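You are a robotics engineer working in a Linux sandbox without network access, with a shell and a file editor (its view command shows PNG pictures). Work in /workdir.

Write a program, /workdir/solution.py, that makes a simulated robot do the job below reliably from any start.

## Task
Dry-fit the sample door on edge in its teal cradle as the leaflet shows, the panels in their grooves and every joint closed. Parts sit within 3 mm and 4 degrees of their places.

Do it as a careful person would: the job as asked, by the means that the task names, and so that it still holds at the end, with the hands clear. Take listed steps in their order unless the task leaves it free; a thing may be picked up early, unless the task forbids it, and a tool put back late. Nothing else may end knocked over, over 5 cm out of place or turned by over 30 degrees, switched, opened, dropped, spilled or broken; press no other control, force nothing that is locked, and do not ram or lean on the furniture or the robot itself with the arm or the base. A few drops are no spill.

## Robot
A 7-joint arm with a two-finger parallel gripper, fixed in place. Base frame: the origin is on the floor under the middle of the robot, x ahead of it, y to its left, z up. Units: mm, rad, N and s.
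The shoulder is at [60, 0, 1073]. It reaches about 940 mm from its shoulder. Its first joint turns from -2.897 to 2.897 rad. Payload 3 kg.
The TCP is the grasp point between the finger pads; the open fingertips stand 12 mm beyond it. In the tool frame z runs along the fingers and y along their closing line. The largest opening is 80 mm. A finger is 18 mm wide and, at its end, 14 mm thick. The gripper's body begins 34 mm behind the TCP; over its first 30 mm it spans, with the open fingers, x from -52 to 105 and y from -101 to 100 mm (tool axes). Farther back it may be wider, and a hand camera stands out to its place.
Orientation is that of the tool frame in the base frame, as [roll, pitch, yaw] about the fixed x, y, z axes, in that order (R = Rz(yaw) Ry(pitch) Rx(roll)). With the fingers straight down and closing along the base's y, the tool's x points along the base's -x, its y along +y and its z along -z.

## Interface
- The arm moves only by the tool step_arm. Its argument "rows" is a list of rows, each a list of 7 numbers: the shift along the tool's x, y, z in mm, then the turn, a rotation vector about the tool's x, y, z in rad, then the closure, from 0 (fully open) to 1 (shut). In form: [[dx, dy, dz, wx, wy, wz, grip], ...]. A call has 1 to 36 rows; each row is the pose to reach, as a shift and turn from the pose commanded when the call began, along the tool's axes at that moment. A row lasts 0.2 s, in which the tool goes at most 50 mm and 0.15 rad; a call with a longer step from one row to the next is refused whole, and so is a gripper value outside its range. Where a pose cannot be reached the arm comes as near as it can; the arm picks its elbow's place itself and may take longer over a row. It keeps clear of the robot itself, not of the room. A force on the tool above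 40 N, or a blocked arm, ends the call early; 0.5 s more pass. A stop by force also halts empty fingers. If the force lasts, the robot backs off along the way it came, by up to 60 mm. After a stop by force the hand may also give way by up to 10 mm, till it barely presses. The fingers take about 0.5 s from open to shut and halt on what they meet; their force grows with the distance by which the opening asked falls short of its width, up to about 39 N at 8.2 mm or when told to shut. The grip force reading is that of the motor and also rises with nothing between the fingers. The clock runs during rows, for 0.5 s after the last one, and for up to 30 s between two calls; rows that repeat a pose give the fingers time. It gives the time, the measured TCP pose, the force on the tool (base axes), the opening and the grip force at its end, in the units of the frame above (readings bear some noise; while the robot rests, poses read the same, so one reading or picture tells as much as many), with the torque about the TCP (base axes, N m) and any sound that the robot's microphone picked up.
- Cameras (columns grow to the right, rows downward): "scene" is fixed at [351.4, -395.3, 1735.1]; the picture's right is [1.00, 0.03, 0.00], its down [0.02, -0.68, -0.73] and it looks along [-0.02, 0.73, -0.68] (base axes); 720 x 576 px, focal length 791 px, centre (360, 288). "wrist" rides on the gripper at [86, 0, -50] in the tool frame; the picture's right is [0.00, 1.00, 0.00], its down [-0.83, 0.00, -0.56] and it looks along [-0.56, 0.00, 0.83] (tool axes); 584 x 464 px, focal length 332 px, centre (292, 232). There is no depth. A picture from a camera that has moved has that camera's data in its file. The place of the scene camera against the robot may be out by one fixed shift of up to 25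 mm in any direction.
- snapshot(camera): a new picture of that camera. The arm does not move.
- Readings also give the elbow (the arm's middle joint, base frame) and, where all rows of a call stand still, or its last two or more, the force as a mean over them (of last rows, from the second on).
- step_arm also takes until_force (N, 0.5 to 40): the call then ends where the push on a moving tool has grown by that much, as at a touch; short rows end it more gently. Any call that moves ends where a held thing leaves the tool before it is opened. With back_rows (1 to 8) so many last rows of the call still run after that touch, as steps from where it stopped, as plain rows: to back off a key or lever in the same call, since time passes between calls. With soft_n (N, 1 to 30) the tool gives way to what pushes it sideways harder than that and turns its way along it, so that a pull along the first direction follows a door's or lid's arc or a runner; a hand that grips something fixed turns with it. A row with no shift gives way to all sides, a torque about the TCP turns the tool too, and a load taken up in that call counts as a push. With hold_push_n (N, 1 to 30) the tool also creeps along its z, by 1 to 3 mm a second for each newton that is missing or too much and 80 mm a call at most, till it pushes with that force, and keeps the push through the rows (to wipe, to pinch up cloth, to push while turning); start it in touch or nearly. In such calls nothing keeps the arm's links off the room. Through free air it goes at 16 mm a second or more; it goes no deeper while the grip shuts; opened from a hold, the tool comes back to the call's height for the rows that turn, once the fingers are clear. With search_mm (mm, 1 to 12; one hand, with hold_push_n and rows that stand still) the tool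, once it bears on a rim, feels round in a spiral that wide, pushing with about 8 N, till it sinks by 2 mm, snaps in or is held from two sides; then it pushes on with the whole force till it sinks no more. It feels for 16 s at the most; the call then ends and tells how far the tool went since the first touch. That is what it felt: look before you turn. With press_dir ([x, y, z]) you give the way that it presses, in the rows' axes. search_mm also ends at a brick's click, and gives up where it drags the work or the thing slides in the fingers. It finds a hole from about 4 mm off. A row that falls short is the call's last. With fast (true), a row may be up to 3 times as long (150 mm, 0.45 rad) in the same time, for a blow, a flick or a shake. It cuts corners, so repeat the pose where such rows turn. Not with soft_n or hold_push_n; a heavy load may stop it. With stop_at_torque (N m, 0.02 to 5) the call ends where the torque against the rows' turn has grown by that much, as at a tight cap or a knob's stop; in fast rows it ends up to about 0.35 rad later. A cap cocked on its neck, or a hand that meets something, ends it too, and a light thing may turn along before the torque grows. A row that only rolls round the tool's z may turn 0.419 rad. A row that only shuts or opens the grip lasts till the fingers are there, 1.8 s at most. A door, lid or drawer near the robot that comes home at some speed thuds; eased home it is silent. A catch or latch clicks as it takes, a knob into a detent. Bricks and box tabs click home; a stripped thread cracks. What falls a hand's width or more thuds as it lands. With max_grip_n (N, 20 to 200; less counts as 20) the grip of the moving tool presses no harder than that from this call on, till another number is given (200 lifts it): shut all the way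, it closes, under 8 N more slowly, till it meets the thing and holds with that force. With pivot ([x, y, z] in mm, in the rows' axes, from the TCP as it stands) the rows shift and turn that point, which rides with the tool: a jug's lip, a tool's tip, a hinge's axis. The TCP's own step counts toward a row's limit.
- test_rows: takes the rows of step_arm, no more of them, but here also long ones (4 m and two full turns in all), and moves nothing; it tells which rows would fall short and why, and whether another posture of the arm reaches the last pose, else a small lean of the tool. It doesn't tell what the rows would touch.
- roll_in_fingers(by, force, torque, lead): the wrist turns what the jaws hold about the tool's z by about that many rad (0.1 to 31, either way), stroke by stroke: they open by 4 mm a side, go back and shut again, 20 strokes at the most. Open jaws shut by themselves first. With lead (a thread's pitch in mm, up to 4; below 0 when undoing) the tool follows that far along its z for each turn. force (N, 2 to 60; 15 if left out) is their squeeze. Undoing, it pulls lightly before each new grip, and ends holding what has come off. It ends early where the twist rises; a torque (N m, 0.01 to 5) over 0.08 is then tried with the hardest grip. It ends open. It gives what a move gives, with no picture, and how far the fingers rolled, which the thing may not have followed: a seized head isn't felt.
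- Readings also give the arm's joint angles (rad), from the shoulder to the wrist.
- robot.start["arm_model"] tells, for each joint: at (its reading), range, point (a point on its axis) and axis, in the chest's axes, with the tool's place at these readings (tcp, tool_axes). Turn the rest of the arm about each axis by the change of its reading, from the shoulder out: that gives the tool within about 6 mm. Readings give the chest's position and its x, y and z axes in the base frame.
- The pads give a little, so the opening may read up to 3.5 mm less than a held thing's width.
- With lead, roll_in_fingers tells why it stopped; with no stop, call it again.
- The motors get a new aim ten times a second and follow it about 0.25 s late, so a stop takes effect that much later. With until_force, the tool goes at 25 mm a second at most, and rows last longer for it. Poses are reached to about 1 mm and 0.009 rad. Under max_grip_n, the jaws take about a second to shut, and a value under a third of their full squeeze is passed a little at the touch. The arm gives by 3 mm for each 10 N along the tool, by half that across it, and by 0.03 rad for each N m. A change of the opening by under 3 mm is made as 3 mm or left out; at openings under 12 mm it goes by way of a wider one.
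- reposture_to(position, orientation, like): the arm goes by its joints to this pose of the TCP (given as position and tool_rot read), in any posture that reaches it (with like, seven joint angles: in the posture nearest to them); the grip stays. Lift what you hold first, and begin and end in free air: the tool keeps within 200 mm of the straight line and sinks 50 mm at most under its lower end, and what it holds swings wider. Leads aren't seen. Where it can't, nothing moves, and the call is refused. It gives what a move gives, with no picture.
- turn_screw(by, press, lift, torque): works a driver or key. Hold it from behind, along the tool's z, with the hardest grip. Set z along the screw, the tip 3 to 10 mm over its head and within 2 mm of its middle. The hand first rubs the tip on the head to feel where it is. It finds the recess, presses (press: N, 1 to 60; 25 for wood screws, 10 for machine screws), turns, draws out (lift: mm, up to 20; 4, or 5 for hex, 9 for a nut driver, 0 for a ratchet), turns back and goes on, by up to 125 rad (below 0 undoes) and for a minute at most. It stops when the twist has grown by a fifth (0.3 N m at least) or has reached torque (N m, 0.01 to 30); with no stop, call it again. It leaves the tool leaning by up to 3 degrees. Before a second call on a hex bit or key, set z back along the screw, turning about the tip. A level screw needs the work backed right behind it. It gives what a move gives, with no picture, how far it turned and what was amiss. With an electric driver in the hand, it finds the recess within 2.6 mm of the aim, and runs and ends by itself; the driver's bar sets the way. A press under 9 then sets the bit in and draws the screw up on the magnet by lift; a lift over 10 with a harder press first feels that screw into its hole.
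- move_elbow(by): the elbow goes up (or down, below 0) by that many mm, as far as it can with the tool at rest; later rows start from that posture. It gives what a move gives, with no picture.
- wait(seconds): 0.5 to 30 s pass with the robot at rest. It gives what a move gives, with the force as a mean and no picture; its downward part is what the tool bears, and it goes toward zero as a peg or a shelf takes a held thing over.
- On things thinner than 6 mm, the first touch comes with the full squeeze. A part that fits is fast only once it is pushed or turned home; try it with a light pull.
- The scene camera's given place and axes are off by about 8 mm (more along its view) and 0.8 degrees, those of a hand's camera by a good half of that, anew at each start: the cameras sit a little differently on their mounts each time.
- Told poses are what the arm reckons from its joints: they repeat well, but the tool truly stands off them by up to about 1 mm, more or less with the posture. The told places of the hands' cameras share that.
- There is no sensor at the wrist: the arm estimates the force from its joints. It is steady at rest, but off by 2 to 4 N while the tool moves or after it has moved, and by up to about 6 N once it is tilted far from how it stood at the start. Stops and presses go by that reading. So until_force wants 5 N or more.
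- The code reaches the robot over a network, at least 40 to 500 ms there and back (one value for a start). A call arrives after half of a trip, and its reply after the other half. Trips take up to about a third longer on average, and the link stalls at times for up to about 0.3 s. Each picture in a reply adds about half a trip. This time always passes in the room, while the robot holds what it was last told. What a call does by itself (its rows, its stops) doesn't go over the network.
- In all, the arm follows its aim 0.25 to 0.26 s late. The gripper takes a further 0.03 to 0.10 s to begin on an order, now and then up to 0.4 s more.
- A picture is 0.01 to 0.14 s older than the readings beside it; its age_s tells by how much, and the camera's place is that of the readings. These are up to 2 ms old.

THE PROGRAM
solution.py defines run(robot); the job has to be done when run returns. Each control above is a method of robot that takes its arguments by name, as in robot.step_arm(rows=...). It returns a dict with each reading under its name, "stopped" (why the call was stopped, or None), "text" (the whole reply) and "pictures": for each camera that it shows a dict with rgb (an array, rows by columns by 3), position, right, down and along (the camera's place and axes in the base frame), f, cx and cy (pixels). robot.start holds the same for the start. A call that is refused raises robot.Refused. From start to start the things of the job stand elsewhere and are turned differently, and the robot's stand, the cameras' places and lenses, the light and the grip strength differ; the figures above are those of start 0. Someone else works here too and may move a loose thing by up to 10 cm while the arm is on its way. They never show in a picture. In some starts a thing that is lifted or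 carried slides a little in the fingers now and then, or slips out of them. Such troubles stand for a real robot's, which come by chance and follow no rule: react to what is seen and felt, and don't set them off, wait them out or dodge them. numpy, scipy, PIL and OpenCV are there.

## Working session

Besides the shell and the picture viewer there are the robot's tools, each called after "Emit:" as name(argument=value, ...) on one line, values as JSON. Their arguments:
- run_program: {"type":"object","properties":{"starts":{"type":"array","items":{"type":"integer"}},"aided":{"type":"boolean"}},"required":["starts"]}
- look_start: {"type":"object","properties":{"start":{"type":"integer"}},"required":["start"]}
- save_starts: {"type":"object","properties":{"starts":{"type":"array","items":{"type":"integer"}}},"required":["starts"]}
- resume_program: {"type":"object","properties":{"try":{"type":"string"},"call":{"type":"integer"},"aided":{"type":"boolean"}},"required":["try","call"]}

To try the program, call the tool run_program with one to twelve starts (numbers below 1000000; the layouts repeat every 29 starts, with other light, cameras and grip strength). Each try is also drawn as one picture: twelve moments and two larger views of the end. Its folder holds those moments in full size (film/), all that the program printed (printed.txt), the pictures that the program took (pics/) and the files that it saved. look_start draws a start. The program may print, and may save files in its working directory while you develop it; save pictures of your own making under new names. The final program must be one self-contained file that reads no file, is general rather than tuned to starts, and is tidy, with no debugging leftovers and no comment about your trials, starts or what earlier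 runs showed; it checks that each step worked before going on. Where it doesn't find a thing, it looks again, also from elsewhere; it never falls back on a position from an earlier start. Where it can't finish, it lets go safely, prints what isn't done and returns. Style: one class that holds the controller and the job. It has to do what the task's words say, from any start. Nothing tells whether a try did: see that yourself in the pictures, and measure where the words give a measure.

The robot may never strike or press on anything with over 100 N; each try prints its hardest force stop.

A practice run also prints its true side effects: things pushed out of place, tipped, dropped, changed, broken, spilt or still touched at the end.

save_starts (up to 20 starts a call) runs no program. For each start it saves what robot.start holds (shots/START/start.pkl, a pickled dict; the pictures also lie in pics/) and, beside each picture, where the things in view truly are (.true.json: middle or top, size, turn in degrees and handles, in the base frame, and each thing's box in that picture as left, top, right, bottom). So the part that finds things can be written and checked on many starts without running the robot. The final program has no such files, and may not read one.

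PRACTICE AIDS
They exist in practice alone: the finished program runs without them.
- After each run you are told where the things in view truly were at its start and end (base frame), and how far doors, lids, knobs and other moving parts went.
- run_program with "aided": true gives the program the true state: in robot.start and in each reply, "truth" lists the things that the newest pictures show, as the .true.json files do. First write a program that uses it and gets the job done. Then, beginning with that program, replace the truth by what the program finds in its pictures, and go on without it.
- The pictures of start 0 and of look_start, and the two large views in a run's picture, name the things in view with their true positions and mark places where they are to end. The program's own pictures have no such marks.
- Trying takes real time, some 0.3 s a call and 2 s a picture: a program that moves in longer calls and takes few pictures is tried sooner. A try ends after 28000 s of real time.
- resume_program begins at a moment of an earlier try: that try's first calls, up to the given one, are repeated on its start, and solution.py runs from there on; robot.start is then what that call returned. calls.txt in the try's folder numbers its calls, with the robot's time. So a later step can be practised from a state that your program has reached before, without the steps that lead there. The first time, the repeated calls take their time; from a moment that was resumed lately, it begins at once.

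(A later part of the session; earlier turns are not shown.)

```bash
cd /workdir/dev && ls -la && wc -l p*.py && cat build.sh && cat p6_job.py
```

```text
total 664
drwxr-xr-x 6 agent agent  4096 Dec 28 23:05 .
drwxr-xr-x 8 agent agent  4096 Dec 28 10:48 ..
drwxr-xr-x 2 agent agent  4096 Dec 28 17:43 bak1
drwxr-xr-x 2 agent agent  4096 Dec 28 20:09 bak2
drwxr-xr-x 2 agent agent  4096 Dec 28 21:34 bak3
-rw-r--r-- 1 agent agent  2009 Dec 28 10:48 base.py
-rwxr-xr-x 1 agent agent   407 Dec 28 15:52 build.sh
drwxr-xr-x 2 agent agent  4096 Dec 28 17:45 cache
-rw-r--r-- 1 agent agent   243 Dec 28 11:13 cache.py
-rw-r--r-- 1 agent agent   749 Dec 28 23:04 calls.py
-rw-r--r-- 1 agent agent   503 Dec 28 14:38 cj.py
-rw-r--r-- 1 agent agent  1910 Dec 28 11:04 collect.py
-rw-r--r-- 1 agent agent   487 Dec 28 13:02 crop.py
-rw-r--r-- 1 agent agent   327 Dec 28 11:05 data.py
-rw-r--r-- 1 agent agent  1173 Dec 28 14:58 ds.py
-rw-r--r-- 1 agent agent   222 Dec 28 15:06 ed.py
-rw-r--r-- 1 agent agent  1150 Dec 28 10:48 ex1.py
-rw-r--r-- 1 agent agent   911 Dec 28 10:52 ex2.py
-rw-r--r-- 1 agent agent   467 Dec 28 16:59 heard.py
-rw-r--r-- 1 agent agent   985 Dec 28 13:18 holds.py
-rw-r--r-- 1 agent agent  1374 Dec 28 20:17 k1.txt
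-rw-r--r-- 1 agent agent  1384 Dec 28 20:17 k2.txt
-rw-r--r-- 1 agent agent   827 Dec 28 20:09 kh.py
-rw-r--r-- 1 agent agent  2840 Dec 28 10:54 kin.py
-rw-r--r-- 1 agent agent  2326 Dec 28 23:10 kinsim.py
-rw-r--r-- 1 agent agent  1781 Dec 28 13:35 lib.py
-rw-r--r-- 1 agent agent  1286 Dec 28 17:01 lostlib.py
-rw-r--r-- 1 agent agent  5378 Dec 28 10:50 meas.py
-rw-r--r-- 1 agent agent  5522 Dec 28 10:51 meas2.py
-rw-r--r-- 1 agent agent  1017 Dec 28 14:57 mkdoors.py
-rw-r--r-- 1 agent agent  1310 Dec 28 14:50 mkholds.py
-rw-r--r-- 1 agent agent   676 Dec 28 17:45 mkinit.py
-rw-r--r-- 1 agent agent  1382 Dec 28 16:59 mklost.py
-rw-r--r-- 1 agent agent   652 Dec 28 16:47 mkrep.py
-rw-r--r-- 1 agent agent   629 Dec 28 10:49 mont.py
-rw-r--r-- 1 agent agent   169 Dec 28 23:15 n1.txt
-rw-r--r-- 1 agent agent   171 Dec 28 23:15 n2.txt
-rw-r--r-- 1 agent agent  3228 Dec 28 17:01 n_search.py
-rw-r--r-- 1 agent agent  1673 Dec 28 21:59 near.py
-rw-r--r-- 1 agent agent   572 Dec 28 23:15 near2.py
-rw-r--r-- 1 agent agent   520 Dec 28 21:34 near3.py
-rw-r--r-- 1 agent agent   438 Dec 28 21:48 near4.py
-rw-r--r-- 1 agent agent   352 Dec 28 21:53 near5.py
-rw-r--r-- 1 agent agent 10441 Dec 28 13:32 old2_p4.txt
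-rw-r--r-- 1 agent agent 30919 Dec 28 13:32 old2_p6.txt
-rw-r--r-- 1 agent agent 12316 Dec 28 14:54 old3_p4.txt
-rw-r--r-- 1 agent agent 33180 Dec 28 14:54 old3_p6.txt
-rw-r--r-- 1 agent agent 19680 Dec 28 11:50 old_p6.txt
-rw-r--r-- 1 agent agent  1200 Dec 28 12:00 ov.py
-rw-r--r-- 1 agent agent   436 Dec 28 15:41 ovs.py
-rw-r--r-- 1 agent agent  8270 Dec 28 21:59 p1_geom.py
-rw-r--r-- 1 agent agent  6988 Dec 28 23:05 p2_arm.py
-rw-r--r-- 1 agent agent  9560 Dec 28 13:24 p3_old.txt
-rw-r--r-- 1 agent agent  9657 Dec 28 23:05 p3_vis.py
-rw-r--r-- 1 agent agent 17633 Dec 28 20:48 p4_find.py
-rw-r--r-- 1 agent agent  7418 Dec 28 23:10 p5_grasp.py
-rw-r--r-- 1 agent agent 39205 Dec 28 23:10 p6_job.py
-rw-r--r-- 1 agent agent   744 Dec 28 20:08 paths.py
-rw-r--r-- 1 agent agent  2673 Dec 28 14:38 replay.py
-rw-r--r-- 1 agent agent  1204 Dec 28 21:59 rsim.py
-rw-r--r-- 1 agent agent  1309 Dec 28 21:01 s1.txt
-rw-r--r-- 1 agent agent  1537 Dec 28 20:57 s2.txt
-rw-r--r-- 1 agent agent   451 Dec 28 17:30 showl.py
-rw-r--r-- 1 agent agent  2349 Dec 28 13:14 slips.py
-rw-r--r-- 1 agent agent  1071 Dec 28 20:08 slips2.py
-rw-r--r-- 1 agent agent   983 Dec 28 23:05 st.py
-rw-r--r-- 1 agent agent   982 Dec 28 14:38 states.py
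-rw-r--r-- 1 agent agent   774 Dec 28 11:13 t1.py
-rw-r--r-- 1 agent agent   516 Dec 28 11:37 t10.py
-rw-r--r-- 1 agent agent   807 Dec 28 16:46 t104.py
-rw-r--r-- 1 agent agent   249 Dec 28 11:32 t11.py
-rw-r--r-- 1 agent agent   981 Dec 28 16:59 t110.py
-rw-r--r-- 1 agent agent   957 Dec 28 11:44 t12.py
-rw-r--r-- 1 agent agent   570 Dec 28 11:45 t13.py
-rw-r--r-- 1 agent agent   418 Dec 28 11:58 t14.py
-rw-r--r-- 1 agent agent   260 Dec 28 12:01 t15.py
-rw-r--r-- 1 agent agent   962 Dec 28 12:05 t16.py
-rw-r--r-- 1 agent agent   904 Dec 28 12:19 t17.py
-rw-r--r-- 1 agent agent   957 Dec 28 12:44 t18.py
-rw-r--r-- 1 agent agent   993 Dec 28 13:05 t19.py
-rw-r--r-- 1 agent agent  1214 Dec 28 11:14 t2.py
-rw-r--r-- 1 agent agent  1205 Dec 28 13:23 t20.py
-rw-r--r-- 1 agent agent   632 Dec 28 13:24 t21.py
-rw-r--r-- 1 agent agent   639 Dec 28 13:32 t22.py
-rw-r--r-- 1 agent agent   950 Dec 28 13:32 t23.py
-rw-r--r-- 1 agent agent  1453 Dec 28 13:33 t24.py
-rw-r--r-- 1 agent agent   256 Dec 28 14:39 t25.py
-rw-r--r-- 1 agent agent   790 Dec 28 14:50 t26.py
-rw-r--r-- 1 agent agent  1410 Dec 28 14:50 t27.py
-rw-r--r-- 1 agent agent   308 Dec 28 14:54 t28.py
-rw-r--r-- 1 agent agent  1887 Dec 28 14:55 t29.py
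-rw-r--r-- 1 agent agent  2063 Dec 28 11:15 t3.py
-rw-r--r-- 1 agent agent   897 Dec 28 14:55 t30.py
-rw-r--r-- 1 agent agent  1565 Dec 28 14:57 t31.py
-rw-r--r-- 1 agent agent   852 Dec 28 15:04 t32.py
-rw-r--r-- 1 agent agent   712 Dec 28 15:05 t33.py
-rw-r--r-- 1 agent agent  1335 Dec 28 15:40 t34.py
-rw-r--r-- 1 agent agent  1528 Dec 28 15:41 t35.py
-rw-r--r-- 1 agent agent   803 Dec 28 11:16 t4.py
-rw-r--r-- 1 agent agent   548 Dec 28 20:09 t40.py
-rw-r--r-- 1 agent agent   890 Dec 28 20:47 t41.py
-rw-r--r-- 1 agent agent   443 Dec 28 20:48 t42.py
-rw-r--r-- 1 agent agent   818 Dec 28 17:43 t5.py
-rw-r--r-- 1 agent agent   595 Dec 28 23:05 t50.py
-rw-r--r-- 1 agent agent   999 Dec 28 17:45 t6.py
-rw-r--r-- 1 agent agent   768 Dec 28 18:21 t7.py
-rw-r--r-- 1 agent agent   853 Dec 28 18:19 t8.py
-rw-r--r-- 1 agent agent   516 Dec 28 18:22 t9.py
-rw-r--r-- 1 agent agent  2453 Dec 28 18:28 tail.py
-rw-r--r-- 1 agent agent   638 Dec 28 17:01 tl.py
-rw-r--r-- 1 agent agent   976 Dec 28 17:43 tl2.py
-rw-r--r-- 1 agent agent  1207 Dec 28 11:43 tr.py
-rw-r--r-- 1 agent agent  1564 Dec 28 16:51 tsw.py
-rw-r--r-- 1 agent agent   811 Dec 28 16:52 tsw2.py
-rw-r--r-- 1 agent agent   206 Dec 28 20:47 vw.py
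-rw-r--r-- 1 agent agent   760 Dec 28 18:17 why.py
-rw-r--r-- 1 agent agent  1253 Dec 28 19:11 x_drop.py
-rw-r--r-- 1 agent agent   983 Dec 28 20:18 x_pan.py
-rw-r--r-- 1 agent agent   896 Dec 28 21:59 x_top.py
  204 p1_geom.py
  130 p2_arm.py
  181 p3_vis.py
  304 p4_find.py
  136 p5_grasp.py
  741 p6_job.py
   17 paths.py
 1713 total
#!/bin/bash
cd /workdir/dev; python - $1 <<'P'
import sys,glob,ast,zlib,base64
s=''.join(open(f).read() for f in sorted(glob.glob('p[0-9]_*.py')))+''.join(open(f).read() for f in ['tail.py']+sys.argv[1:])
ast.parse(s)
open('../solution.py','w').write(s+f"import zlib,base64\n_SRC=zlib.decompress(base64.b64decode({base64.b64encode(zlib.compress(s.encode()))!r})).decode()\n")
print(s.count('\n'),'lines')
P

# ---------------------------------------------------------------- the job

TABLE = body("table", np.eye(4))
BOARD_BELOW_SHOULDER = 341.0
SWING_HEIGHT = 100.0
MOST_MOVES = 50
MOST_REPEATS = 6        # how often the same thing may go wrong
SURVEY = [([0, -30, 0], 430, -90, 0), ([-300, -30, 0], 420, -90, 5), ([-300, -60, 0], 400, 150, 30),
          ([-60, -60, 0], 400, 150, 30), ([230, -50, 30], 420, 180, 15)]
SEARCH = [([300, -30, 0], 420, -90, 5), ([0, 90, 0], 380, 180, 25), ([-120, 90, 0], 380, 0, 25),
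          ([0, -150, 0], 380, -90, 0), ([-450, 40, 0], 420, -90, 0)]
STILE_SPOTS = [(216, 95), (-230, 105), (200, -135), (-200, -135), (0, -135), (260, -135), (-260, -135)]
RAIL_SPOTS = [(x, -118) for x in (0, 90, -90, 180, 45, -45, 135, -150, 250, -210, 320, -280)]
END_SPOTS = [(-230, -125), (230, -125), (0, -120), (-380, -125), (380, -125), (-360, 110), (-110, -120), (110, -120), (230, 110)]
FRONT = ([0, 0, 115], 300, -90, -25)
LEAFLET = [SimpleNamespace(name=name, kind=kind, pose=pose) for name, kind, pose in (
    ("bottom stile", "bottom stile", shift(z=STILE_TOP - 22.5)),
    ("left end rail", "end rail", shift(-137.5, 0, MIDDLE)),
    ("left panel", "panel", shift(-68.75, 0, MIDDLE - 0.5)),
    ("mid rail", "mid rail", shift(z=MIDDLE)),
    ("right end rail", "end rail", shift(137.5, 0, MIDDLE) @ turn(z=180)),
    ("right panel", "panel", shift(68.75, 0, MIDDLE - 0.5)),
    ("top stile", "top stile", shift(z=MIDDLE + 77.5)))]
FINISHED = [body(step.kind, shift(0, y, 3) @ step.pose) for step in LEAFLET[:-1] for y in (-4, 4)]


def camera_pose(target, distance, heading, tilt):
    """The tool's pose from which the hand camera looks at the target."""
    return (shift(*target) @ turn(z=heading) @ turn(y=-tilt) @ turn(x=180)
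            @ shift(0.561 * distance - 86, 0, 50 - 0.828 * distance))


def in_door(part):
    x, y, z = part.pose[:3, 3]
    return upright(part) and abs(y) < 0.1 * z + 3 and abs(x) < 150


def fallen(part):
    """Whether a stile is not on edge the right way up, or a panel stands in no slot."""
    if part.kind != "panel":
        return "stile" in part.kind and not upright(part)
    in_stand = any((np.abs(part.pose[:3, 3] - [x, y, 64.5]) < [50, 6, 6]).all() for x, y in PANEL_STANDS)
    return not (in_door(part) or upright(part) and in_stand)


def in_place(part, step):
    """Whether a part sits home; one that is only just put in has to be closer than one that was passed before."""
    limit = 2.6 if part.kind == "panel" else 2.3 if part.step is step else 1.6
    offsets = [apart(part.pose, pose) for pose in same_poses(step.kind, step.pose)]
    return part.kind == step.kind and any(distance < limit and angle < 2.5 for distance, angle in offsets)


def lift_to_clear(kind, pose, others):
    """How far a part has to be above this pose to be free of everything."""
    lifts = np.arange(0, 200, 2.0)
    gaps = clearance([shift(z=z) @ pose for z in lifts], boxes_of([body(kind, np.eye(4))]), boxes_of(others))
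    return lifts[gaps < 3].max(initial=0) + 3


def stays_up(start, end):
    """Whether a part that is dragged like this stays on the board, or on the table if it lies there."""
    on_board = [(np.abs(pose[:2, 3]) < limit).all() for pose, limit in ((start, [440, 160]), (end, [425, 145]))]
    return on_board[1] or not on_board[0] and end[1, 3] > -180


def cheapest(plans):
    return min(filter(None, plans), key=lambda plan: plan.cost, default=None)


class Mishap(Exception):
    """Something did not go as planned; the scene has to be looked over before going on."""


class DoorFitter:
    """Moves the arm, keeps track of the parts and works through the leaflet."""

    def __init__(self, robot):
        self.robot = robot
        self.arm = arm_model(robot.start)
        self.reading = robot.start
        self.frame = np.eye(4)      # the kit frame in the base frame
        self.aim = self.tool        # the tool pose last commanded, in the base frame
        self.mount = np.eye(4)      # the hand camera's mounting error
        self.bias = np.eye(4)       # where the tool truly is, seen from its told pose
        self.closure = 0.0
        self.fixtures = [KIT, TABLE]
        self.parts = []
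        self.held = None
        self.errand = None          # the plan by which the held part was taken
        self.gripped = None         # the held part's pose in the tool frame when the fingers shut
        self.in_hand = None         # the same as last measured
        self.misses = []            # tool poses at which a grip has failed

    # ------------------------------------------------------------ state

    @property
    def tool(self):
        """The tool's pose as the arm tells it."""
        pose = shift(*self.reading["position"])
        pose[:3, :3] = Rotation.from_euler("xyz", self.reading["tool_rot"]).as_matrix()
        return inv(self.frame) @ pose

    @property
    def joints(self):
        return np.array(self.reading["joint angles"])

    @property
    def gap(self):
        return self.reading["finger_gap"]

    def around(self, part=None):
        """All known bodies but this one."""
        return [b for b in self.fixtures + self.parts if b is not part]

    def other_parts(self, part):
        return [other for other in self.parts if other is not part]

    def steps_left(self):
        return [step for step in LEAFLET if not any(part.step is step for part in self.parts)]

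    def take_note(self, reply):
        self.reading = reply
        if self.held:
            self.held.pose = self.tool @ self.bias @ self.in_hand
            if self.gap < self.errand.grasp.width - 4:
                part, self.held = self.held, None
                part.pose = self.errand.start.pose
                raise Mishap(f"the {part.kind} slipped out of the fingers")

    # ------------------------------------------------------------ moving

    def glide(self, goal, pace=25.0, touch=None):
        """Moves the tool straight to the goal, `pace` mm a row; tells whether something stopped it."""
        while True:
            start = self.aim
            twist = to_twist(inv(start) @ self.frame @ goal)
            count = int(max(np.linalg.norm(twist[:3]) / pace, np.linalg.norm(twist[3:]) / 0.08)) + 1
            shares = np.arange(1, min(count, 36) + 1) / count
            rows = [[*(twist * share).tolist(), self.closure] for share in shares]
            self.reading = self.robot.step_arm(rows=rows, **({"until_force": touch} if touch else {}))
            stopped, reached = bool(self.reading["stopped"]), self.frame @ self.tool
            gone = (inv(start) @ reached)[:3, 3] @ twist[:3] / max(twist[:3] @ twist[:3], 1.0)
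            self.aim = start @ from_twist(twist * (np.clip(gone, 0, 1) if stopped else shares[-1]))
            if stopped and apart(self.aim, reached)[0] > 2:
                self.aim = reached
            self.take_note(self.reading)
            if stopped and "blocked" in self.reading["stopped"]:
                raise Mishap("the arm was blocked")
            if stopped or count <= 36:
                return stopped

    def move(self, goal, pace=25.0, touch=None):
        """Glides through what should be free air, and makes sure of getting there."""
        for _ in range(2):
            if self.glide(goal, pace, touch):
                raise Mishap(f"the arm was stopped: {self.reading['stopped']}")
            if apart(self.tool, goal)[0] < 3:
                return
            log("short", to_twist(inv(goal) @ self.tool), self.reading["force"])
            self.aim = self.frame @ self.tool
        raise Mishap("the arm did not get where it was sent")

    def rise(self, height, pace=10.0):
        self.move(shift(z=height) @ inv(self.frame) @ self.aim, pace)

    def set_fingers(self, opening):
        closure = float(np.clip(1 - opening / 80, 0, 1))
        if closure != self.closure:
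            self.closure = closure
            self.take_note(self.robot.step_arm(rows=[[0, 0, 0, 0, 0, 0, closure]] * 2))

    def follow(self, poses, joints):
        """Joint angles for poses close to the posture `joints`, or None if one is out of reach; a level hand needs more room."""
        solved, arrived = solve_joints(self.arm, self.frame @ np.array(poses), np.tile(joints, (len(poses), 1)), 24, 0.15)
< truncated lines 313-592 >
...ind, grasp.cost, grasp.opening, part.pose[:3, 3], to_twist(grasp.pose), plan.end.pose[:3, 3], apart(grasp.pose, grasp.settled)[1])
        self.grip(plan)
        offset = to_twist(inv(self.tool @ self.bias) @ part.pose @ grasp.pose) * [1, 0, 1, 0, 1, 0]
        self.held, self.errand, part.step = part, plan, None
        self.gripped = self.in_hand = from_twist(offset) @ inv(grasp.settled)
        self.held.pose = self.tool @ self.bias @ self.in_hand

    def tool_for(self, pose):
        """The told tool pose that brings the held part to this pose."""
        return pose @ inv(self.in_hand) @ inv(self.bias)

    def lift(self):
        """Lifts the held part free of everything, and makes sure that the pads lie flat on it."""
        self.rise(lift_to_clear(self.held.kind, self.held.pose, self.around(self.held)) + 35, 8)
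        log("lifted", self.gap, self.reading["force"])
        if self.gap > self.errand.grasp.width + 2:
            raise Mishap(f"the {self.held.kind} is askew in the fingers")

    def lower(self, pose):
        """Lines the held part up over a pose and lowers it till it bears on something; gives the height that is left."""
        drop = self.held.pose[2, 3] - pose[2, 3]
        self.glide(self.tool_for(shift(z=drop) @ pose), 4, 12)
        self.glide(self.tool_for(shift(z=-7) @ pose), 2 if drop < 30 else 3.5, 10)
        log("lower", self.held.pose[:3, 3] - pose[:3, 3], self.reading["force"], bool(self.reading["stopped"]))
        return self.held.pose[2, 3] - pose[2, 3]

    def seat(self, pose, entry):
        """Puts the held part down from `entry` mm above; at a groove or slot, it tries a little aside if it stops short.

        A part that stops short all the same, and not by a tenon's length, has shifted in the fingers.
        """
        self.glide(self.tool_for(shift(z=entry + 3) @ pose), 8, 12)
        self.check_hold()
        left, fitting = self.lower(pose), in_door(body(self.held.kind, pose))
        panel = self.held.kind == "panel"
        for x, y in ((0, 1.5), (0, -1.5), (2, 0), (-2, 0), (0, 3), (0, -3), (0, 0)):
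            if left > (33 if panel and x else 3.5 if fitting else 22 if panel else np.inf):
                self.rise(12, 5)
                left = self.lower(shift(x, y) @ pose)
        if 7 < left < 11 and fitting:
            raise Mishap(f"the {self.held.kind} would not go in")
        if left > 33:
            raise Mishap(f"something is in the way of the {self.held.kind}")
        self.held.pose = pose

    def nudge(self, pose):
        """Rights the held part, shifts it along the groove and presses it down."""
        self.check_hold()
        self.glide(self.tool_for(shift(self.held.pose[0, 3] - pose[0, 3], 0, 1.5) @ pose), 2, 10)
        self.lower(pose)

    def release(self, way):
        part, self.held = self.held, None
        top_up(part)
        self.set_fingers(self.errand.grasp.width + 14)
        self.move(shift(*HOVER * way) @ inv(self.frame) @ self.aim, 10)

    def place(self, site):
        """Brings the held part to a site from above and lets go."""
        entry = lift_to_clear(self.held.kind, site.pose, self.around(self.held))
        self.travel(shift(z=entry + 35) @ site.pose @ inv(self.in_hand), site.joints)
        self.check_hold()
        self.seat(site.pose, entry)
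        self.release(site.way)

    def transfer(self, plan):
        self.pick(plan)
        self.lift()
        self.place(plan.end)
        self.misses.pop()

    def let_go(self):
        """Frees the hand after a mishap: what it holds goes back where it came from, or else straight down."""
        if not self.held:
            self.set_fingers(min(self.gap + 14, 80))
            self.rise(60)
            return
        try:
            self.lift()
            self.place(self.errand.start)
        except Mishap:
            if self.held:
                self.lower(shift(z=-self.held.pose[2, 3]) @ self.held.pose)
                self.release(-self.tool[:3, 2])

    # ------------------------------------------------------------ parts that lie

    def plan_parking(self, stile):
        """Plans to put a stile on edge, the right way up, at a free spot."""
        spots = [shift(x, y, 22.5) @ turn(z=yaw + 180 * (stile.pose[0, 0] < 0)) for yaw in (0, 180) for x, y in STILE_SPOTS]
        return self.plan(stile, top_grasps(stile), spots, for_later=True)

    def plan_upending(self, stile):
        """Plans to stand a stile on its end, where the hand can take it by any side."""
        spots = [shift(x, y, 160) @ turn(z=yaw) @ turn(y=end) for (x, y), yaw, end in product(END_SPOTS, range(0, 360, 45), (90, -90))]
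        return self.plan(stile, side_grasps(stile, (0, 25, -25), (64, 58), (0, -10, 10)), spots, for_later=True)

    def plan_rail(self, rail):
        """Plans to stand a rail in the groove: at its place if the fingers have room there, else beside it."""
        step = next(step for step in self.steps_left() + LEAFLET if step.kind == rail.kind)
        spots = [shift(x - step.pose[0, 3]) @ step.pose for x in (55 if step.kind == "mid rail" else step.pose[0, 3], 55, -55)]
        standing = [TABLE] + [part for part in self.parts if in_door(part) and part.kind != "bottom stile" and part is not rail]
        spots = [spot for spot in spots if gap_between([body(rail.kind, spot)], standing) > 10][:1]
        grasps, plans = side_grasps(rail, (40, 30, 48, 20), (45, 50, 40, 55)), []
        for spot, facing in product(spots, (0, 180) if rail.kind == "end rail" else (0,)):
            plan = self.plan(rail, grasps, same_poses(rail.kind, spot @ turn(z=facing)))
            if plan:
                plan.cost += facing / 60
                plans.append(plan)
        return cheapest(plans)

    def plan_stand_up(self, part):
        """Plans the next move towards having a part upright where it is easy to take."""
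        if part.kind == "panel":
            spots = [shift(x, y, 64.5) for x, y in PANEL_STANDS]
            spots = [spot for spot in spots if gap_between([body("panel", spot)], self.other_parts(part)) > 10]
            return self.plan(part, scoops(), [pose for spot in spots for pose in same_poses("panel", spot)])
        return self.plan_rail(part) if "rail" in part.kind else self.plan_parking(part) or self.plan_upending(part)

    def handy(self, part, pose):
        """Whether a part that is put down like this can be taken easily when its turn comes."""
        start, part.pose = part.pose, pose
        if gap_between([part], self.other_parts(part)) < 25:
            plan = None
        elif upright(part):
            plan = self.plan(part, top_grasps(part), extra=FINISHED)
        else:
            plan = self.plan_stand_up(part)
        part.pose = start
        return plan is not None and plan.cost < 5

    def move_aside(self, part):
        """Moves a stile or a lying rail to a free spot; tells whether a way was found."""
        places = product(STILE_SPOTS, [90]) if "stile" in part.kind else product(RAIL_SPOTS, (0, 35, -35))
        spots = [shift(x, y, half[1]) @ turn(z=yaw) @ turn(x=-90) @ inv(frame)
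                 for ((x, y), yaw), (frame, half) in product(places, upper_sides(part))]
        if "stile" in part.kind and upright(part):
            plan = self.plan_parking(part)
        else:
            plan = self.plan(part, moving_grasps(part), spots, for_later=True)
        if plan:
            self.transfer(plan)
        return bool(plan)

    def plan_drag(self, part, holds):
        """Plans to drag a part by one of these holds to a place nearby where it is easy to grip."""
        start, obstacles = part.pose, boxes_of(self.around(part))
        own = boxes_of([body(part.kind, np.eye(4))])
        least = min(clearance(shift(z=3) @ start, own, obstacles)[0], 2.5) - 0.5
        plans = list(islice(filter(None, (self.plan(part, [hold]) for hold in sorted(holds, key=lambda hold: hold.cost))), 16))
        for moves in drag_moves(part) if plans and not self.plan(part, easy_grasps(part)) else []:
            way = moves @ start
            if not stays_up(start, way[-1]) or clearance(shift(z=3) @ way, own, obstacles).min() < least:
                continue
            part.pose = way[-1]
            worthwhile = self.plan(part, easy_grasps(part))
            part.pose = start
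            for plan in plans if worthwhile else []:
                tools = np.array([*way, shift(*HOVER * plan.start.way) @ way[-1]]) @ plan.grasp.pose
                if hand_is_clear(tools, plan.grasp.opening, obstacles).all() and self.follow(tools, plan.start.joints) is not None:
                    plan.moves = moves[[len(moves) // 2, -1]]
                    return plan
        return None

    def press(self, plan):
        """Sets the fingertips on a part and presses lightly."""
        self.hover(plan)
        goal = plan.part.pose @ plan.grasp.pose
        self.move(shift(z=12) @ goal)
        if not self.glide(shift(z=-8) @ goal, 2, 7):
            raise Mishap(f"the fingers missed the {plan.part.kind}")
        self.glide(shift(z=(self.tool - goal)[2, 3] - 4.5) @ goal, 2)

    def drag(self, plan):
        log("drag", plan.part.kind, plan.part.pose[:3, 3], (plan.moves[-1] @ plan.part.pose)[:3, 3], apart(np.eye(4), plan.moves[-1]), plan.grasp.opening, plan.grasp.cost, plan.grasp.width, to_twist(plan.grasp.pose))
        (self.grip if plan.grasp.width else self.press)(plan)
        tool = shift(z=1.5 * bool(plan.grasp.width)) @ inv(self.frame) @ self.aim
        if not any(self.glide(move @ tool, 4) for move in plan.moves):
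            self.misses.pop()
        log("dragged", self.reading["force"], self.gap, self.reading["stopped"])
        plan.part.pose = plan.moves[-1] @ plan.part.pose
        self.set_fingers(plan.grasp.opening)
        self.move(shift(*HOVER * plan.start.way) @ inv(self.frame) @ self.aim, 10)
        self.survey()

    def fetch(self, parts):
        """Makes one of these parts easier to grip, by moving it or what is in its way; tells whether that could be done."""
        nearby = [p for p in self.parts if all(p is not part for part in parts) and gap_between([p], parts) < 60]
        free = [part for part in parts + nearby if part.kind != "panel" and not in_door(part)
                and not self.covered(part) and (self.shut_in(part) or not self.handy(part, part.pose))]
        if any(self.move_aside(part) for part in free):
            return True
        for holds, part in product((end_grasps, fingertip_presses), free):
            plan = self.plan_drag(part, holds(part))
            if plan:
                self.drag(plan)
                return True
        return False

    def shut_in(self, part):
        """Whether a loose stile or rail is in the door's way, or the door would leave the arm no easy way to it."""
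        if in_door(part) or part.kind == "panel":
            return False
        grasps = [grasp for grasp in moving_grasps(part) if grasp.cost < 7]
        return gap_between([part], FINISHED) < 0 or not self.plan(part, grasps, extra=FINISHED)

    def covered(self, part):
        others = [p for p in self.parts if p is not part and p.pose[2, 3] > part.pose[2, 3] + 3]
        return bool(others) and gap_between([body(part.kind, shift(z=12) @ part.pose)], others) < -3

    def stand_up(self, parts):
        """Stands one of these parts up, or else works towards that; tells whether anything could be done."""
        plan = cheapest(self.plan_stand_up(part) for part in parts if not self.covered(part))
        if plan:
            self.transfer(plan)
            if plan.part.kind == "panel":
                self.survey()
        return bool(plan) or self.fetch(parts)

    # ------------------------------------------------------------ the steps

    def put_in(self, step, part):
        """Brings an upright part to its place from above, if it can be gripped; one that is nearly there first gets a nudge."""
        targets = sorted(same_poses(step.kind, step.pose), key=lambda pose: apart(pose, part.pose)[1])
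        offset = np.abs(part.pose - step.pose)[:3, 3]
        part.nudged = not part.nudged and (offset < [7, 15, 3]).all() and apart(part.pose, targets[0])[1] < 10
        plan = self.plan(part, top_grasps(part), targets[:1] if part.nudged else targets)
        if plan and part.nudged:
            self.pick(plan)
            self.misses.pop()
            self.nudge(plan.end.pose)
            self.release(plan.end.way)
        elif plan:
            self.transfer(plan)
        return bool(plan)

    def advance(self, step):
        """Makes one move towards having this step done; what has fallen over is set up first, while the door is low."""
        if any(self.stand_up([part]) for part in filter(fallen, self.parts)):
            return
        parts = [part for part in self.parts if part.kind == step.kind and not part.step]
        early = [part for part in self.parts if step is not LEAFLET[0] or gap_between([part], FINISHED) < 0]
        if step is not LEAFLET[-1] and any(self.shut_in(part) and self.fetch([part]) for part in early):
            return
        standing = sorted(filter(upright, parts), key=lambda part: apart(part.pose, step.pose)[0])
        lids = [part for part in self.parts if part.kind == "top stile" and in_door(part)]
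        if not parts:
            raise Mishap(f"no {step.kind} is to be seen")
        if lids and step is not LEAFLET[-1]:
            if not self.move_aside(lids[0]):
                raise Mishap("the top stile can't be taken off again")
        elif not (any(self.put_in(step, part) for part in standing) or self.stand_up(parts)):
            raise Mishap(f"no {step.kind} can be gripped")
        if not self.inspect():
            raise Mishap("a part of the door is not where it was put")

    def work(self):
        """Works through the leaflet; after a mishap it frees the hand and looks everything over before going on."""
        mishaps, upset = Counter(), False
        for _ in range(MOST_MOVES):
            try:
                if upset:
                    self.let_go()
                if not self.parts:
                    self.find_kit()
                elif upset:
                    self.survey()
                upset = False
                if not self.steps_left() or max(mishaps.values(), default=0) >= MOST_REPEATS:
                    break
                log("STEP", self.steps_left()[0].name)
                self.advance(self.steps_left()[0])
            except Mishap as mishap:
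                print(f"Mishap: {mishap}.")
                log("MISHAP", mishap)
                mishaps[str(mishap)] += 1
                upset = True
        if upset:
            with suppress(Mishap):
                self.let_go()
        left = ", ".join(step.name for step in self.steps_left())
        print(f"Not done: {left}." if left else "The door is dry-fitted.")
        log("END", left, mishaps.total())


def run(robot):
    DoorFitter(robot).work()
```

```bash
cd /workdir/dev && sed -n 160,450p p6_job.py
```

```text
            log("short", to_twist(inv(goal) @ self.tool), self.reading["force"])
            self.aim = self.frame @ self.tool
        raise Mishap("the arm did not get where it was sent")

    def rise(self, height, pace=10.0):
        self.move(shift(z=height) @ inv(self.frame) @ self.aim, pace)

    def set_fingers(self, opening):
        closure = float(np.clip(1 - opening / 80, 0, 1))
        if closure != self.closure:
            self.closure = closure
            self.take_note(self.robot.step_arm(rows=[[0, 0, 0, 0, 0, 0, closure]] * 2))

    def follow(self, poses, joints):
        """Joint angles for poses close to the posture `joints`, or None if one is out of reach; a level hand needs more room."""
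        solved, arrived = solve_joints(self.arm, self.frame @ np.array(poses), np.tile(joints, (len(poses), 1)), 24, 0.15)
        least = LEAST_ROOM * (3 if poses[0][2, 2] > -0.55 else 1)
        return solved if arrived.all() and joint_room(self.arm, solved).min() > least else None

    def has_room(self, tools, margin):
        """For each tool pose, whether the hand and what it holds keep this margin, even if that slides down in the fingers."""
        obstacles = boxes_of(self.around(self.held))
        room = hand_is_clear(tools, self.gap, obstacles, margin)
        for slide in (0, 20) if self.held else ():
            room &= clearance(shift(z=-slide) @ tools @ self.in_hand, boxes_of([body(self.held.kind, np.eye(4))]), obstacles) > margin
        return room

    def headroom(self, pose):
        """How far the tool has to be above this pose to swing freely."""
        heights = max(0.0, SWING_HEIGHT - pose[2, 3]) + np.arange(0, 241, 20.0)
        return heights[self.has_room(np.array([shift(z=z) @ pose for z in heights]), 25).argmax()]

    def swings_clear(self, start, end):
        """Whether the joints can turn evenly from one posture to the other; the arm won't if the tool sinks far."""
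        path = np.linspace(start, end, 10 + int(25 * np.abs(end - start).max()))
        tools = forward(self.arm, path)[0]
        return (tools[:, 2, 3].min() > tools[[0, -1], 2, 3].min() - 30 and self.has_room(inv(self.frame) @ tools, 20).all()
                and link_clearance(self.arm, path, self.frame, boxes_of(self.around(self.held))).min() > 12)

    def find_way(self, start, end):
        """A short and clear way between two postures, if any, that keeps low and over the board."""
        shoulder = apply(inv(self.frame), self.arm.points[0])
        even = np.linspace(start, end, 9)
        tools = inv(self.frame) @ forward(self.arm, even)[0]
        curve, line = tools[:, :3, 3], np.linspace(tools[0, :3, 3], tools[-1, :3, 3], 9)
        hub = [shoulder[0] / 2, -60, shoulder[2] + 150]
        places = [curve + share * (hub - curve) * [0.3, 0.3, 1] for share in (0.15, 0.4, 0.7, 1)]
        places += [line + [0, y, z] for y, z in ((0, 15), (0, 60), (0, 120), (-60, 40))]
        poses = np.tile(tools, (len(places), 1, 1))
        poses[:, :3, 3] = np.concatenate(places)
        stops = solve_joints(self.arm, self.frame @ poses, np.tile(even, (len(places), 1)), 16, 0.1)[0]
        stops = np.vstack([start, end, np.clip(stops, self.arm.low + LEAST_ROOM, self.arm.high - LEAST_ROOM)])
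        _, y, z = apply(inv(self.frame), forward(self.arm, (stops[:, None] + stops).reshape(-1, 7) / 2)[0][:, :3, 3]).T
        risks = (np.maximum(z - 150, 0) + 2 * np.maximum(-150 - y, 0)).reshape(len(stops), -1)
        risks = risks / 2 + (risks.diagonal() + risks.diagonal()[:, None]) / 4
        lengths = (0.3 + np.linalg.norm(stops[:, None] - stops, axis=2)) * (1 + risks / (100 if self.held else 500))
        while True:
            onward, way = dijkstra(lengths, indices=1, return_predecessors=True)[1], [0]
            if onward[0] < 0:
                return None
            while way[-1] != 1:
                way.append(onward[way[-1]])
            blocked = next(((a, b) for a, b in zip(way, way[1:]) if not self.swings_clear(stops[a], stops[b])), None)
            if blocked is None:
                return stops[way[1:]]
            lengths[blocked] = lengths[blocked[::-1]] = 0

    def swing(self, joints, splits=3):
        """Goes to a posture by the joints; if that is refused, in parts, and the shortest of those straight."""
        pose = forward(self.arm, joints[None])[0][0]
        try:
            self.reading = self.robot.reposture_to(
                position=pose[:3, 3].tolist(), like=joints.tolist(),
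                orientation=Rotation.from_matrix(pose[:3, :3]).as_euler("xyz").tolist())
        except self.robot.Refused:
            if splits:
                self.swing((self.joints + joints) / 2, splits - 1)
                self.swing(joints, splits - 1)
            else:
                self.move(inv(self.frame) @ pose)
            return
        astray = self.reading["stopped"] or apart(pose, self.frame @ self.tool)[0] > 3
        self.aim = self.frame @ self.tool if astray else pose
        self.take_note(self.reading)
        if self.reading["stopped"]:
            raise Mishap(f"the arm was stopped: {self.reading['stopped']}")

    def travel(self, goal, joints):
        """Goes to a pose with the given posture: straight up out of tight places, across, and straight down."""
        for extra in (0, 70, 140):
            up, down = self.headroom(self.tool) + extra / 3, self.headroom(goal) + extra
            if up > 1:
                self.rise(up, 25)
            end = solve_joints(self.arm, self.frame @ shift(z=down) @ goal, joints[None], 24, 0.15 * bool(down))[0][0]
            way = self.find_way(self.joints, end)
            if way is not None:
                break
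        else:
            raise Mishap("no clear way was found")
        self.bias = np.eye(4)
        for stop in way:
            for between in np.linspace(self.joints, stop, 2 + int(np.abs(stop - self.joints)[:6].max() / 1.7))[1:]:
                self.swing(between)
        if apart(inv(self.frame) @ self.aim, goal)[0] > 0.5:
            self.move(goal)

    def posture_for(self, poses, obstacles):
        """Joint angles for the last of these tool poses, if the arm can go straight from there to the others."""
        for joints in postures(self.arm, self.frame @ poses[0], self.joints)[:4]:
            path = self.follow(poses, joints)
            if path is not None and link_clearance(self.arm, path, self.frame, obstacles).min() > 3:
                return path[-1]
        return None

    # ------------------------------------------------------------ looking

    def look(self):
        """A picture from the hand, lined up with the kit and with the bottom stile once that is fitted."""
        view = make_view(self.robot.snapshot(camera="wrist")["pictures"]["wrist"], self.frame, self.tool, self.gap, self.mount)
        fit([view], [body("kit", np.eye(4), FIXED)], self.fixtures[2:] + self.parts, [5, 3, 2, 1.5], settle=True)
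        self.bias = inv(view.tool) @ true_tool(view)
        return view

    def go_to_look(self, target, distance, heading, tilt):
        obstacles = boxes_of(self.around(self.held))
        for turned, tilted in product((0, 25, -25, 50, -50), (0, 12, -12)):
            pose = camera_pose(target, distance, heading + turned, tilt + tilted)
            joints = self.posture_for([pose], obstacles)
            if joints is not None and hand_is_clear(pose, 80, obstacles, 15)[0]:
                self.travel(pose, joints)
                return True
        return False

    def glimpse_kit(self):
        """The kit's rough place and the leaflet from the scene camera; the arm moves aside if it hides the cradle."""
        shoulder, picture = self.arm.points[0], self.robot.start["pictures"]["scene"]
        for aside in (-0.5, 1.0, -0.5):
            scene = make_view(picture, np.eye(4))
            score, rough = find_cradle(scene, shoulder, shoulder[2] - BOARD_BELOW_SHOULDER)
            if score > 0.3:
                kit = body("kit", rough, [20, 20, 15, 1, 1, 3])
                fit([scene], [kit], [], [12, 9, 7, 5, 3, 2, 1.5])
                scene.camera = inv(kit.pose) @ scene.camera
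                self.frame, self.fixtures = rough, [KIT, TABLE, find_leaflet([scene], [KIT])]
                return
            self.rise(max(0.0, shoulder[2] + 100 - self.aim[2, 3]), 25)
            self.swing(self.joints + [aside, 0, 0, 0, 0, 0, 0])
            picture = self.robot.snapshot(camera="scene")["pictures"]["scene"]
        raise Mishap("the cradle is not to be seen")

    def find_kit(self):
        """Sets the kit frame and the hand camera's mounting from a round of pictures, and finds the parts in them."""
        self.glimpse_kit()
        shots = [(self.robot.snapshot(camera="wrist")["pictures"]["wrist"], self.frame @ self.tool)
                 for spot in SURVEY if self.go_to_look(*spot)]
        if not shots:
            raise Mishap("the kit is out of reach")
        mount = mount_from_pads([make_view(picture, np.eye(4), tool) for picture, tool in shots])
        views = [make_view(picture, np.eye(4), tool, 80, mount) for picture, tool in shots]
        rough = find_cradle(views[0], self.arm.points[0], self.frame[2, 3])[1]
        kit = body("kit", rough, [20, 20, 10, 0.01, 0.01, 3])
        fit(views[:1], [kit], [], [10, 7, 5, 3])
        fit(views, [kit], [], [12, 9, 6])
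        fit(views, [kit], [], [6, 5, 4, 3, 2, 1.5, 1.5], settle=True, mounting=True)
        log("kit", edge_support(views, kit, []), to_twist(views[0].mount), self.fixtures[2])
        if edge_support(views, kit, [])[0] < 0.45:
            raise Mishap("the cradle could not be measured")
        self.frame, self.mount = kit.pose, views[0].mount
        for view in views:
            view.told, view.tool, view.camera = (inv(self.frame) @ p for p in (view.told, view.tool, view.camera))
        self.take_stock(views)

    def take_stock(self, views):
        """Finds the parts outside the door anew, looking from further places while some are missing."""
        fitted = [part for part in self.parts if in_door(part)]
        last_seen = [part for part in self.parts if not in_door(part)]
        found = find_parts(views, fitted, last_seen, 0.55)
        if len(fitted + found) < len(LEAFLET):
            views, found = views + [self.look() for spot in SEARCH if self.go_to_look(*spot)], []
            for least in (0.6, 0.52, 0.45):
                found += find_parts(views, fitted + found, last_seen, least, anywhere=True)
        refine(views, found, fitted)
        name_parts(views, found, fitted)
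        self.parts = fitted + found
        log("stock", self.parts)

    def survey(self):
        """Looks the whole board over."""
        self.inspect()
        self.take_stock([self.look() for spot in SURVEY if self.go_to_look(*spot)])
        if any(in_door(part) and not part.step for part in self.parts):
            self.inspect()

    def neighbours(self, part):
        """The bodies that may hide this part."""
        return [b for b in self.around(part) if b is not TABLE]

    def check_hold(self):
        """Measures how the part sits in the fingers."""
        view = self.look()
        self.held.pose = true_tool(view) @ self.gripped
        found = fit_in_hand(view, self.held, self.errand.grasp, self.neighbours(self.held))
        log("hold", found.kind, found.support, to_twist(inv(true_tool(view)) @ found.pose @ inv(self.gripped)), found.pose[:3, 3])
        if found.support > 0.4:
            self.in_hand = inv(true_tool(view)) @ found.pose
        self.held.pose = true_tool(view) @ self.in_hand

    def inspect(self):
        """Measures the door's parts from the front; forgets those that have gone and tells whether all were there."""
        self.set_fingers(80)
        self.go_to_look(*FRONT)
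        view = self.look()
        fitted = [part for part in self.parts if in_door(part)]
        for part in fitted:
            height = next(step.pose[2, 3] for step in LEAFLET if step.kind == part.kind)
            part.pose = shift(part.pose[0, 3], 0, height) @ turn(z=180 * (part.pose[0, 0] < 0))
        for part in sorted(fitted, key=lambda part: -part.pose[2, 3]):
            closed = any(other is not part and abs(other.pose[2, 3] - LEAFLET[-1].pose[2, 3]) < 1.5 for other in fitted)
            found = fit_in_door(view, part, self.neighbours(part), 0.35 if closed else 0.55)
            part.pose = found.pose
            part.step = next((step for step in LEAFLET if in_place(part, step)), None)
            log("inspect", part.kind, found.support, found.pose[:3, 3], np.degrees(np.arccos(min(1, found.pose[2, 2]))), bool(part.step))
            if found.support < 0.35:
                self.parts = self.other_parts(part)
        return all(any(part is other for other in self.parts) for part in fitted)

    # ------------------------------------------------------------ picking and placing

    def plan(self, part, grasps, targets=None, extra=(), for_later=False):
        """The cheapest grasp that works where the part is and at one of the target poses, or None.

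        `for_later` asks for a target from which the part is easy to take again.
        """
        others = self.around(part) + list(extra)
        obstacles, places = boxes_of(others), np.array([part.pose, *(targets or [])])
        lift = cache(lambda i: max(HOVER, lift_to_clear(part.kind, places[i], others) + 35))
        reachable, awkward = {}, {}

        def access(i, hold, opening, grips):
            tool = places[i] @ hold
            way = way_out(tool, opening, obstacles, boxes_of([body(part.kind, places[i])]) if grips else None)
            if way is None:
                return None
            key = (*np.round(tool[:3, :3].ravel() * 20), *np.round(tool[:3, 3] / 10), way[2] == 1)
            if key not in reachable:
                offsets = [(0, 0, 0), HOVER * way, (0, 0, lift(i) / 2), (0, 0, lift(i))]
                reachable[key] = self.posture_for([shift(*offset) @ tool for offset in offsets], obstacles)
            return None if reachable[key] is None else SimpleNamespace(pose=places[i], joints=reachable[key], way=way)

        def cost(grasp):
            return grasp.cost + 2 * sum(max(apart(miss, part.pose @ grasp.pose)) < 8 for miss in self.misses)

        for grasp in sorted((grasp for grasp in grasps if points_down(part.pose @ grasp.pose)), key=cost):
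            choices = [i for i in np.flatnonzero(points_down(places @ grasp.settled)) if i and not awkward.get(i)]
            start = (choices or targets is None) and access(0, grasp.pose, grasp.opening, grasp.width > 0)
            if start and targets is None:
                return SimpleNamespace(part=part, grasp=grasp, cost=cost(grasp), start=start, end=None)
            for i in choices if start else []:
                end = access(i, grasp.settled, grasp.width + 14, True)
                if end and for_later and i not in awkward:
                    awkward[i] = not self.handy(part, places[i])
                if end and not awkward.get(i):
                    return SimpleNamespace(part=part, grasp=grasp, cost=cost(grasp), start=start, end=end)
        return None

    def hover(self, plan):
        """Goes close to a part, measures it from there and sets the fingers."""
        part, tool = plan.part, plan.part.pose @ plan.grasp.pose
        self.set_fingers(80)
        self.travel(shift(*HOVER * plan.start.way) @ tool, plan.start.joints)
        sigma, guesses = [0.2 if in_door(part) else 2, 2, 0.4, 1, 0.4, 2], [part.pose]
        if not upright(part):
            vertical = np.abs(part.pose[2, :3])
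            sigma, guesses = np.r_[3 - 1.5 * vertical, 2 + vertical], [shift(*d * tool[:3, 1]) @ part.pose for d in (0, -7, 7)]
        found = best_fit([self.look()], part.kind, guesses, self.neighbours(part), sigma, (8, 6, 4, 3, 2, 1.5))
        log("hover", part.kind, found.support, to_twist(inv(part.pose) @ found.pose), found.pose[:3, 3])
        self.misses.append(tool)
        if found.support < 0.4:
            raise Mishap(f"the {part.kind} is no longer where it was")
        part.pose = plan.start.pose = found.pose
        self.set_fingers(plan.grasp.opening)

    def grip(self, plan):
        part, grasp = plan.part, plan.grasp
        self.hover(plan)
        goal = part.pose @ grasp.pose @ inv(self.bias)
        self.move(shift(*35 * plan.start.way) @ goal)
        self.move(goal, 4, 10)
        self.set_fingers(0)
        log("gap", self.gap, self.reading["grip_force"], self.reading["force"])
        if not -3.5 < self.gap - grasp.width < 2 + 0.8 * apart(grasp.pose, grasp.settled)[1]:
```

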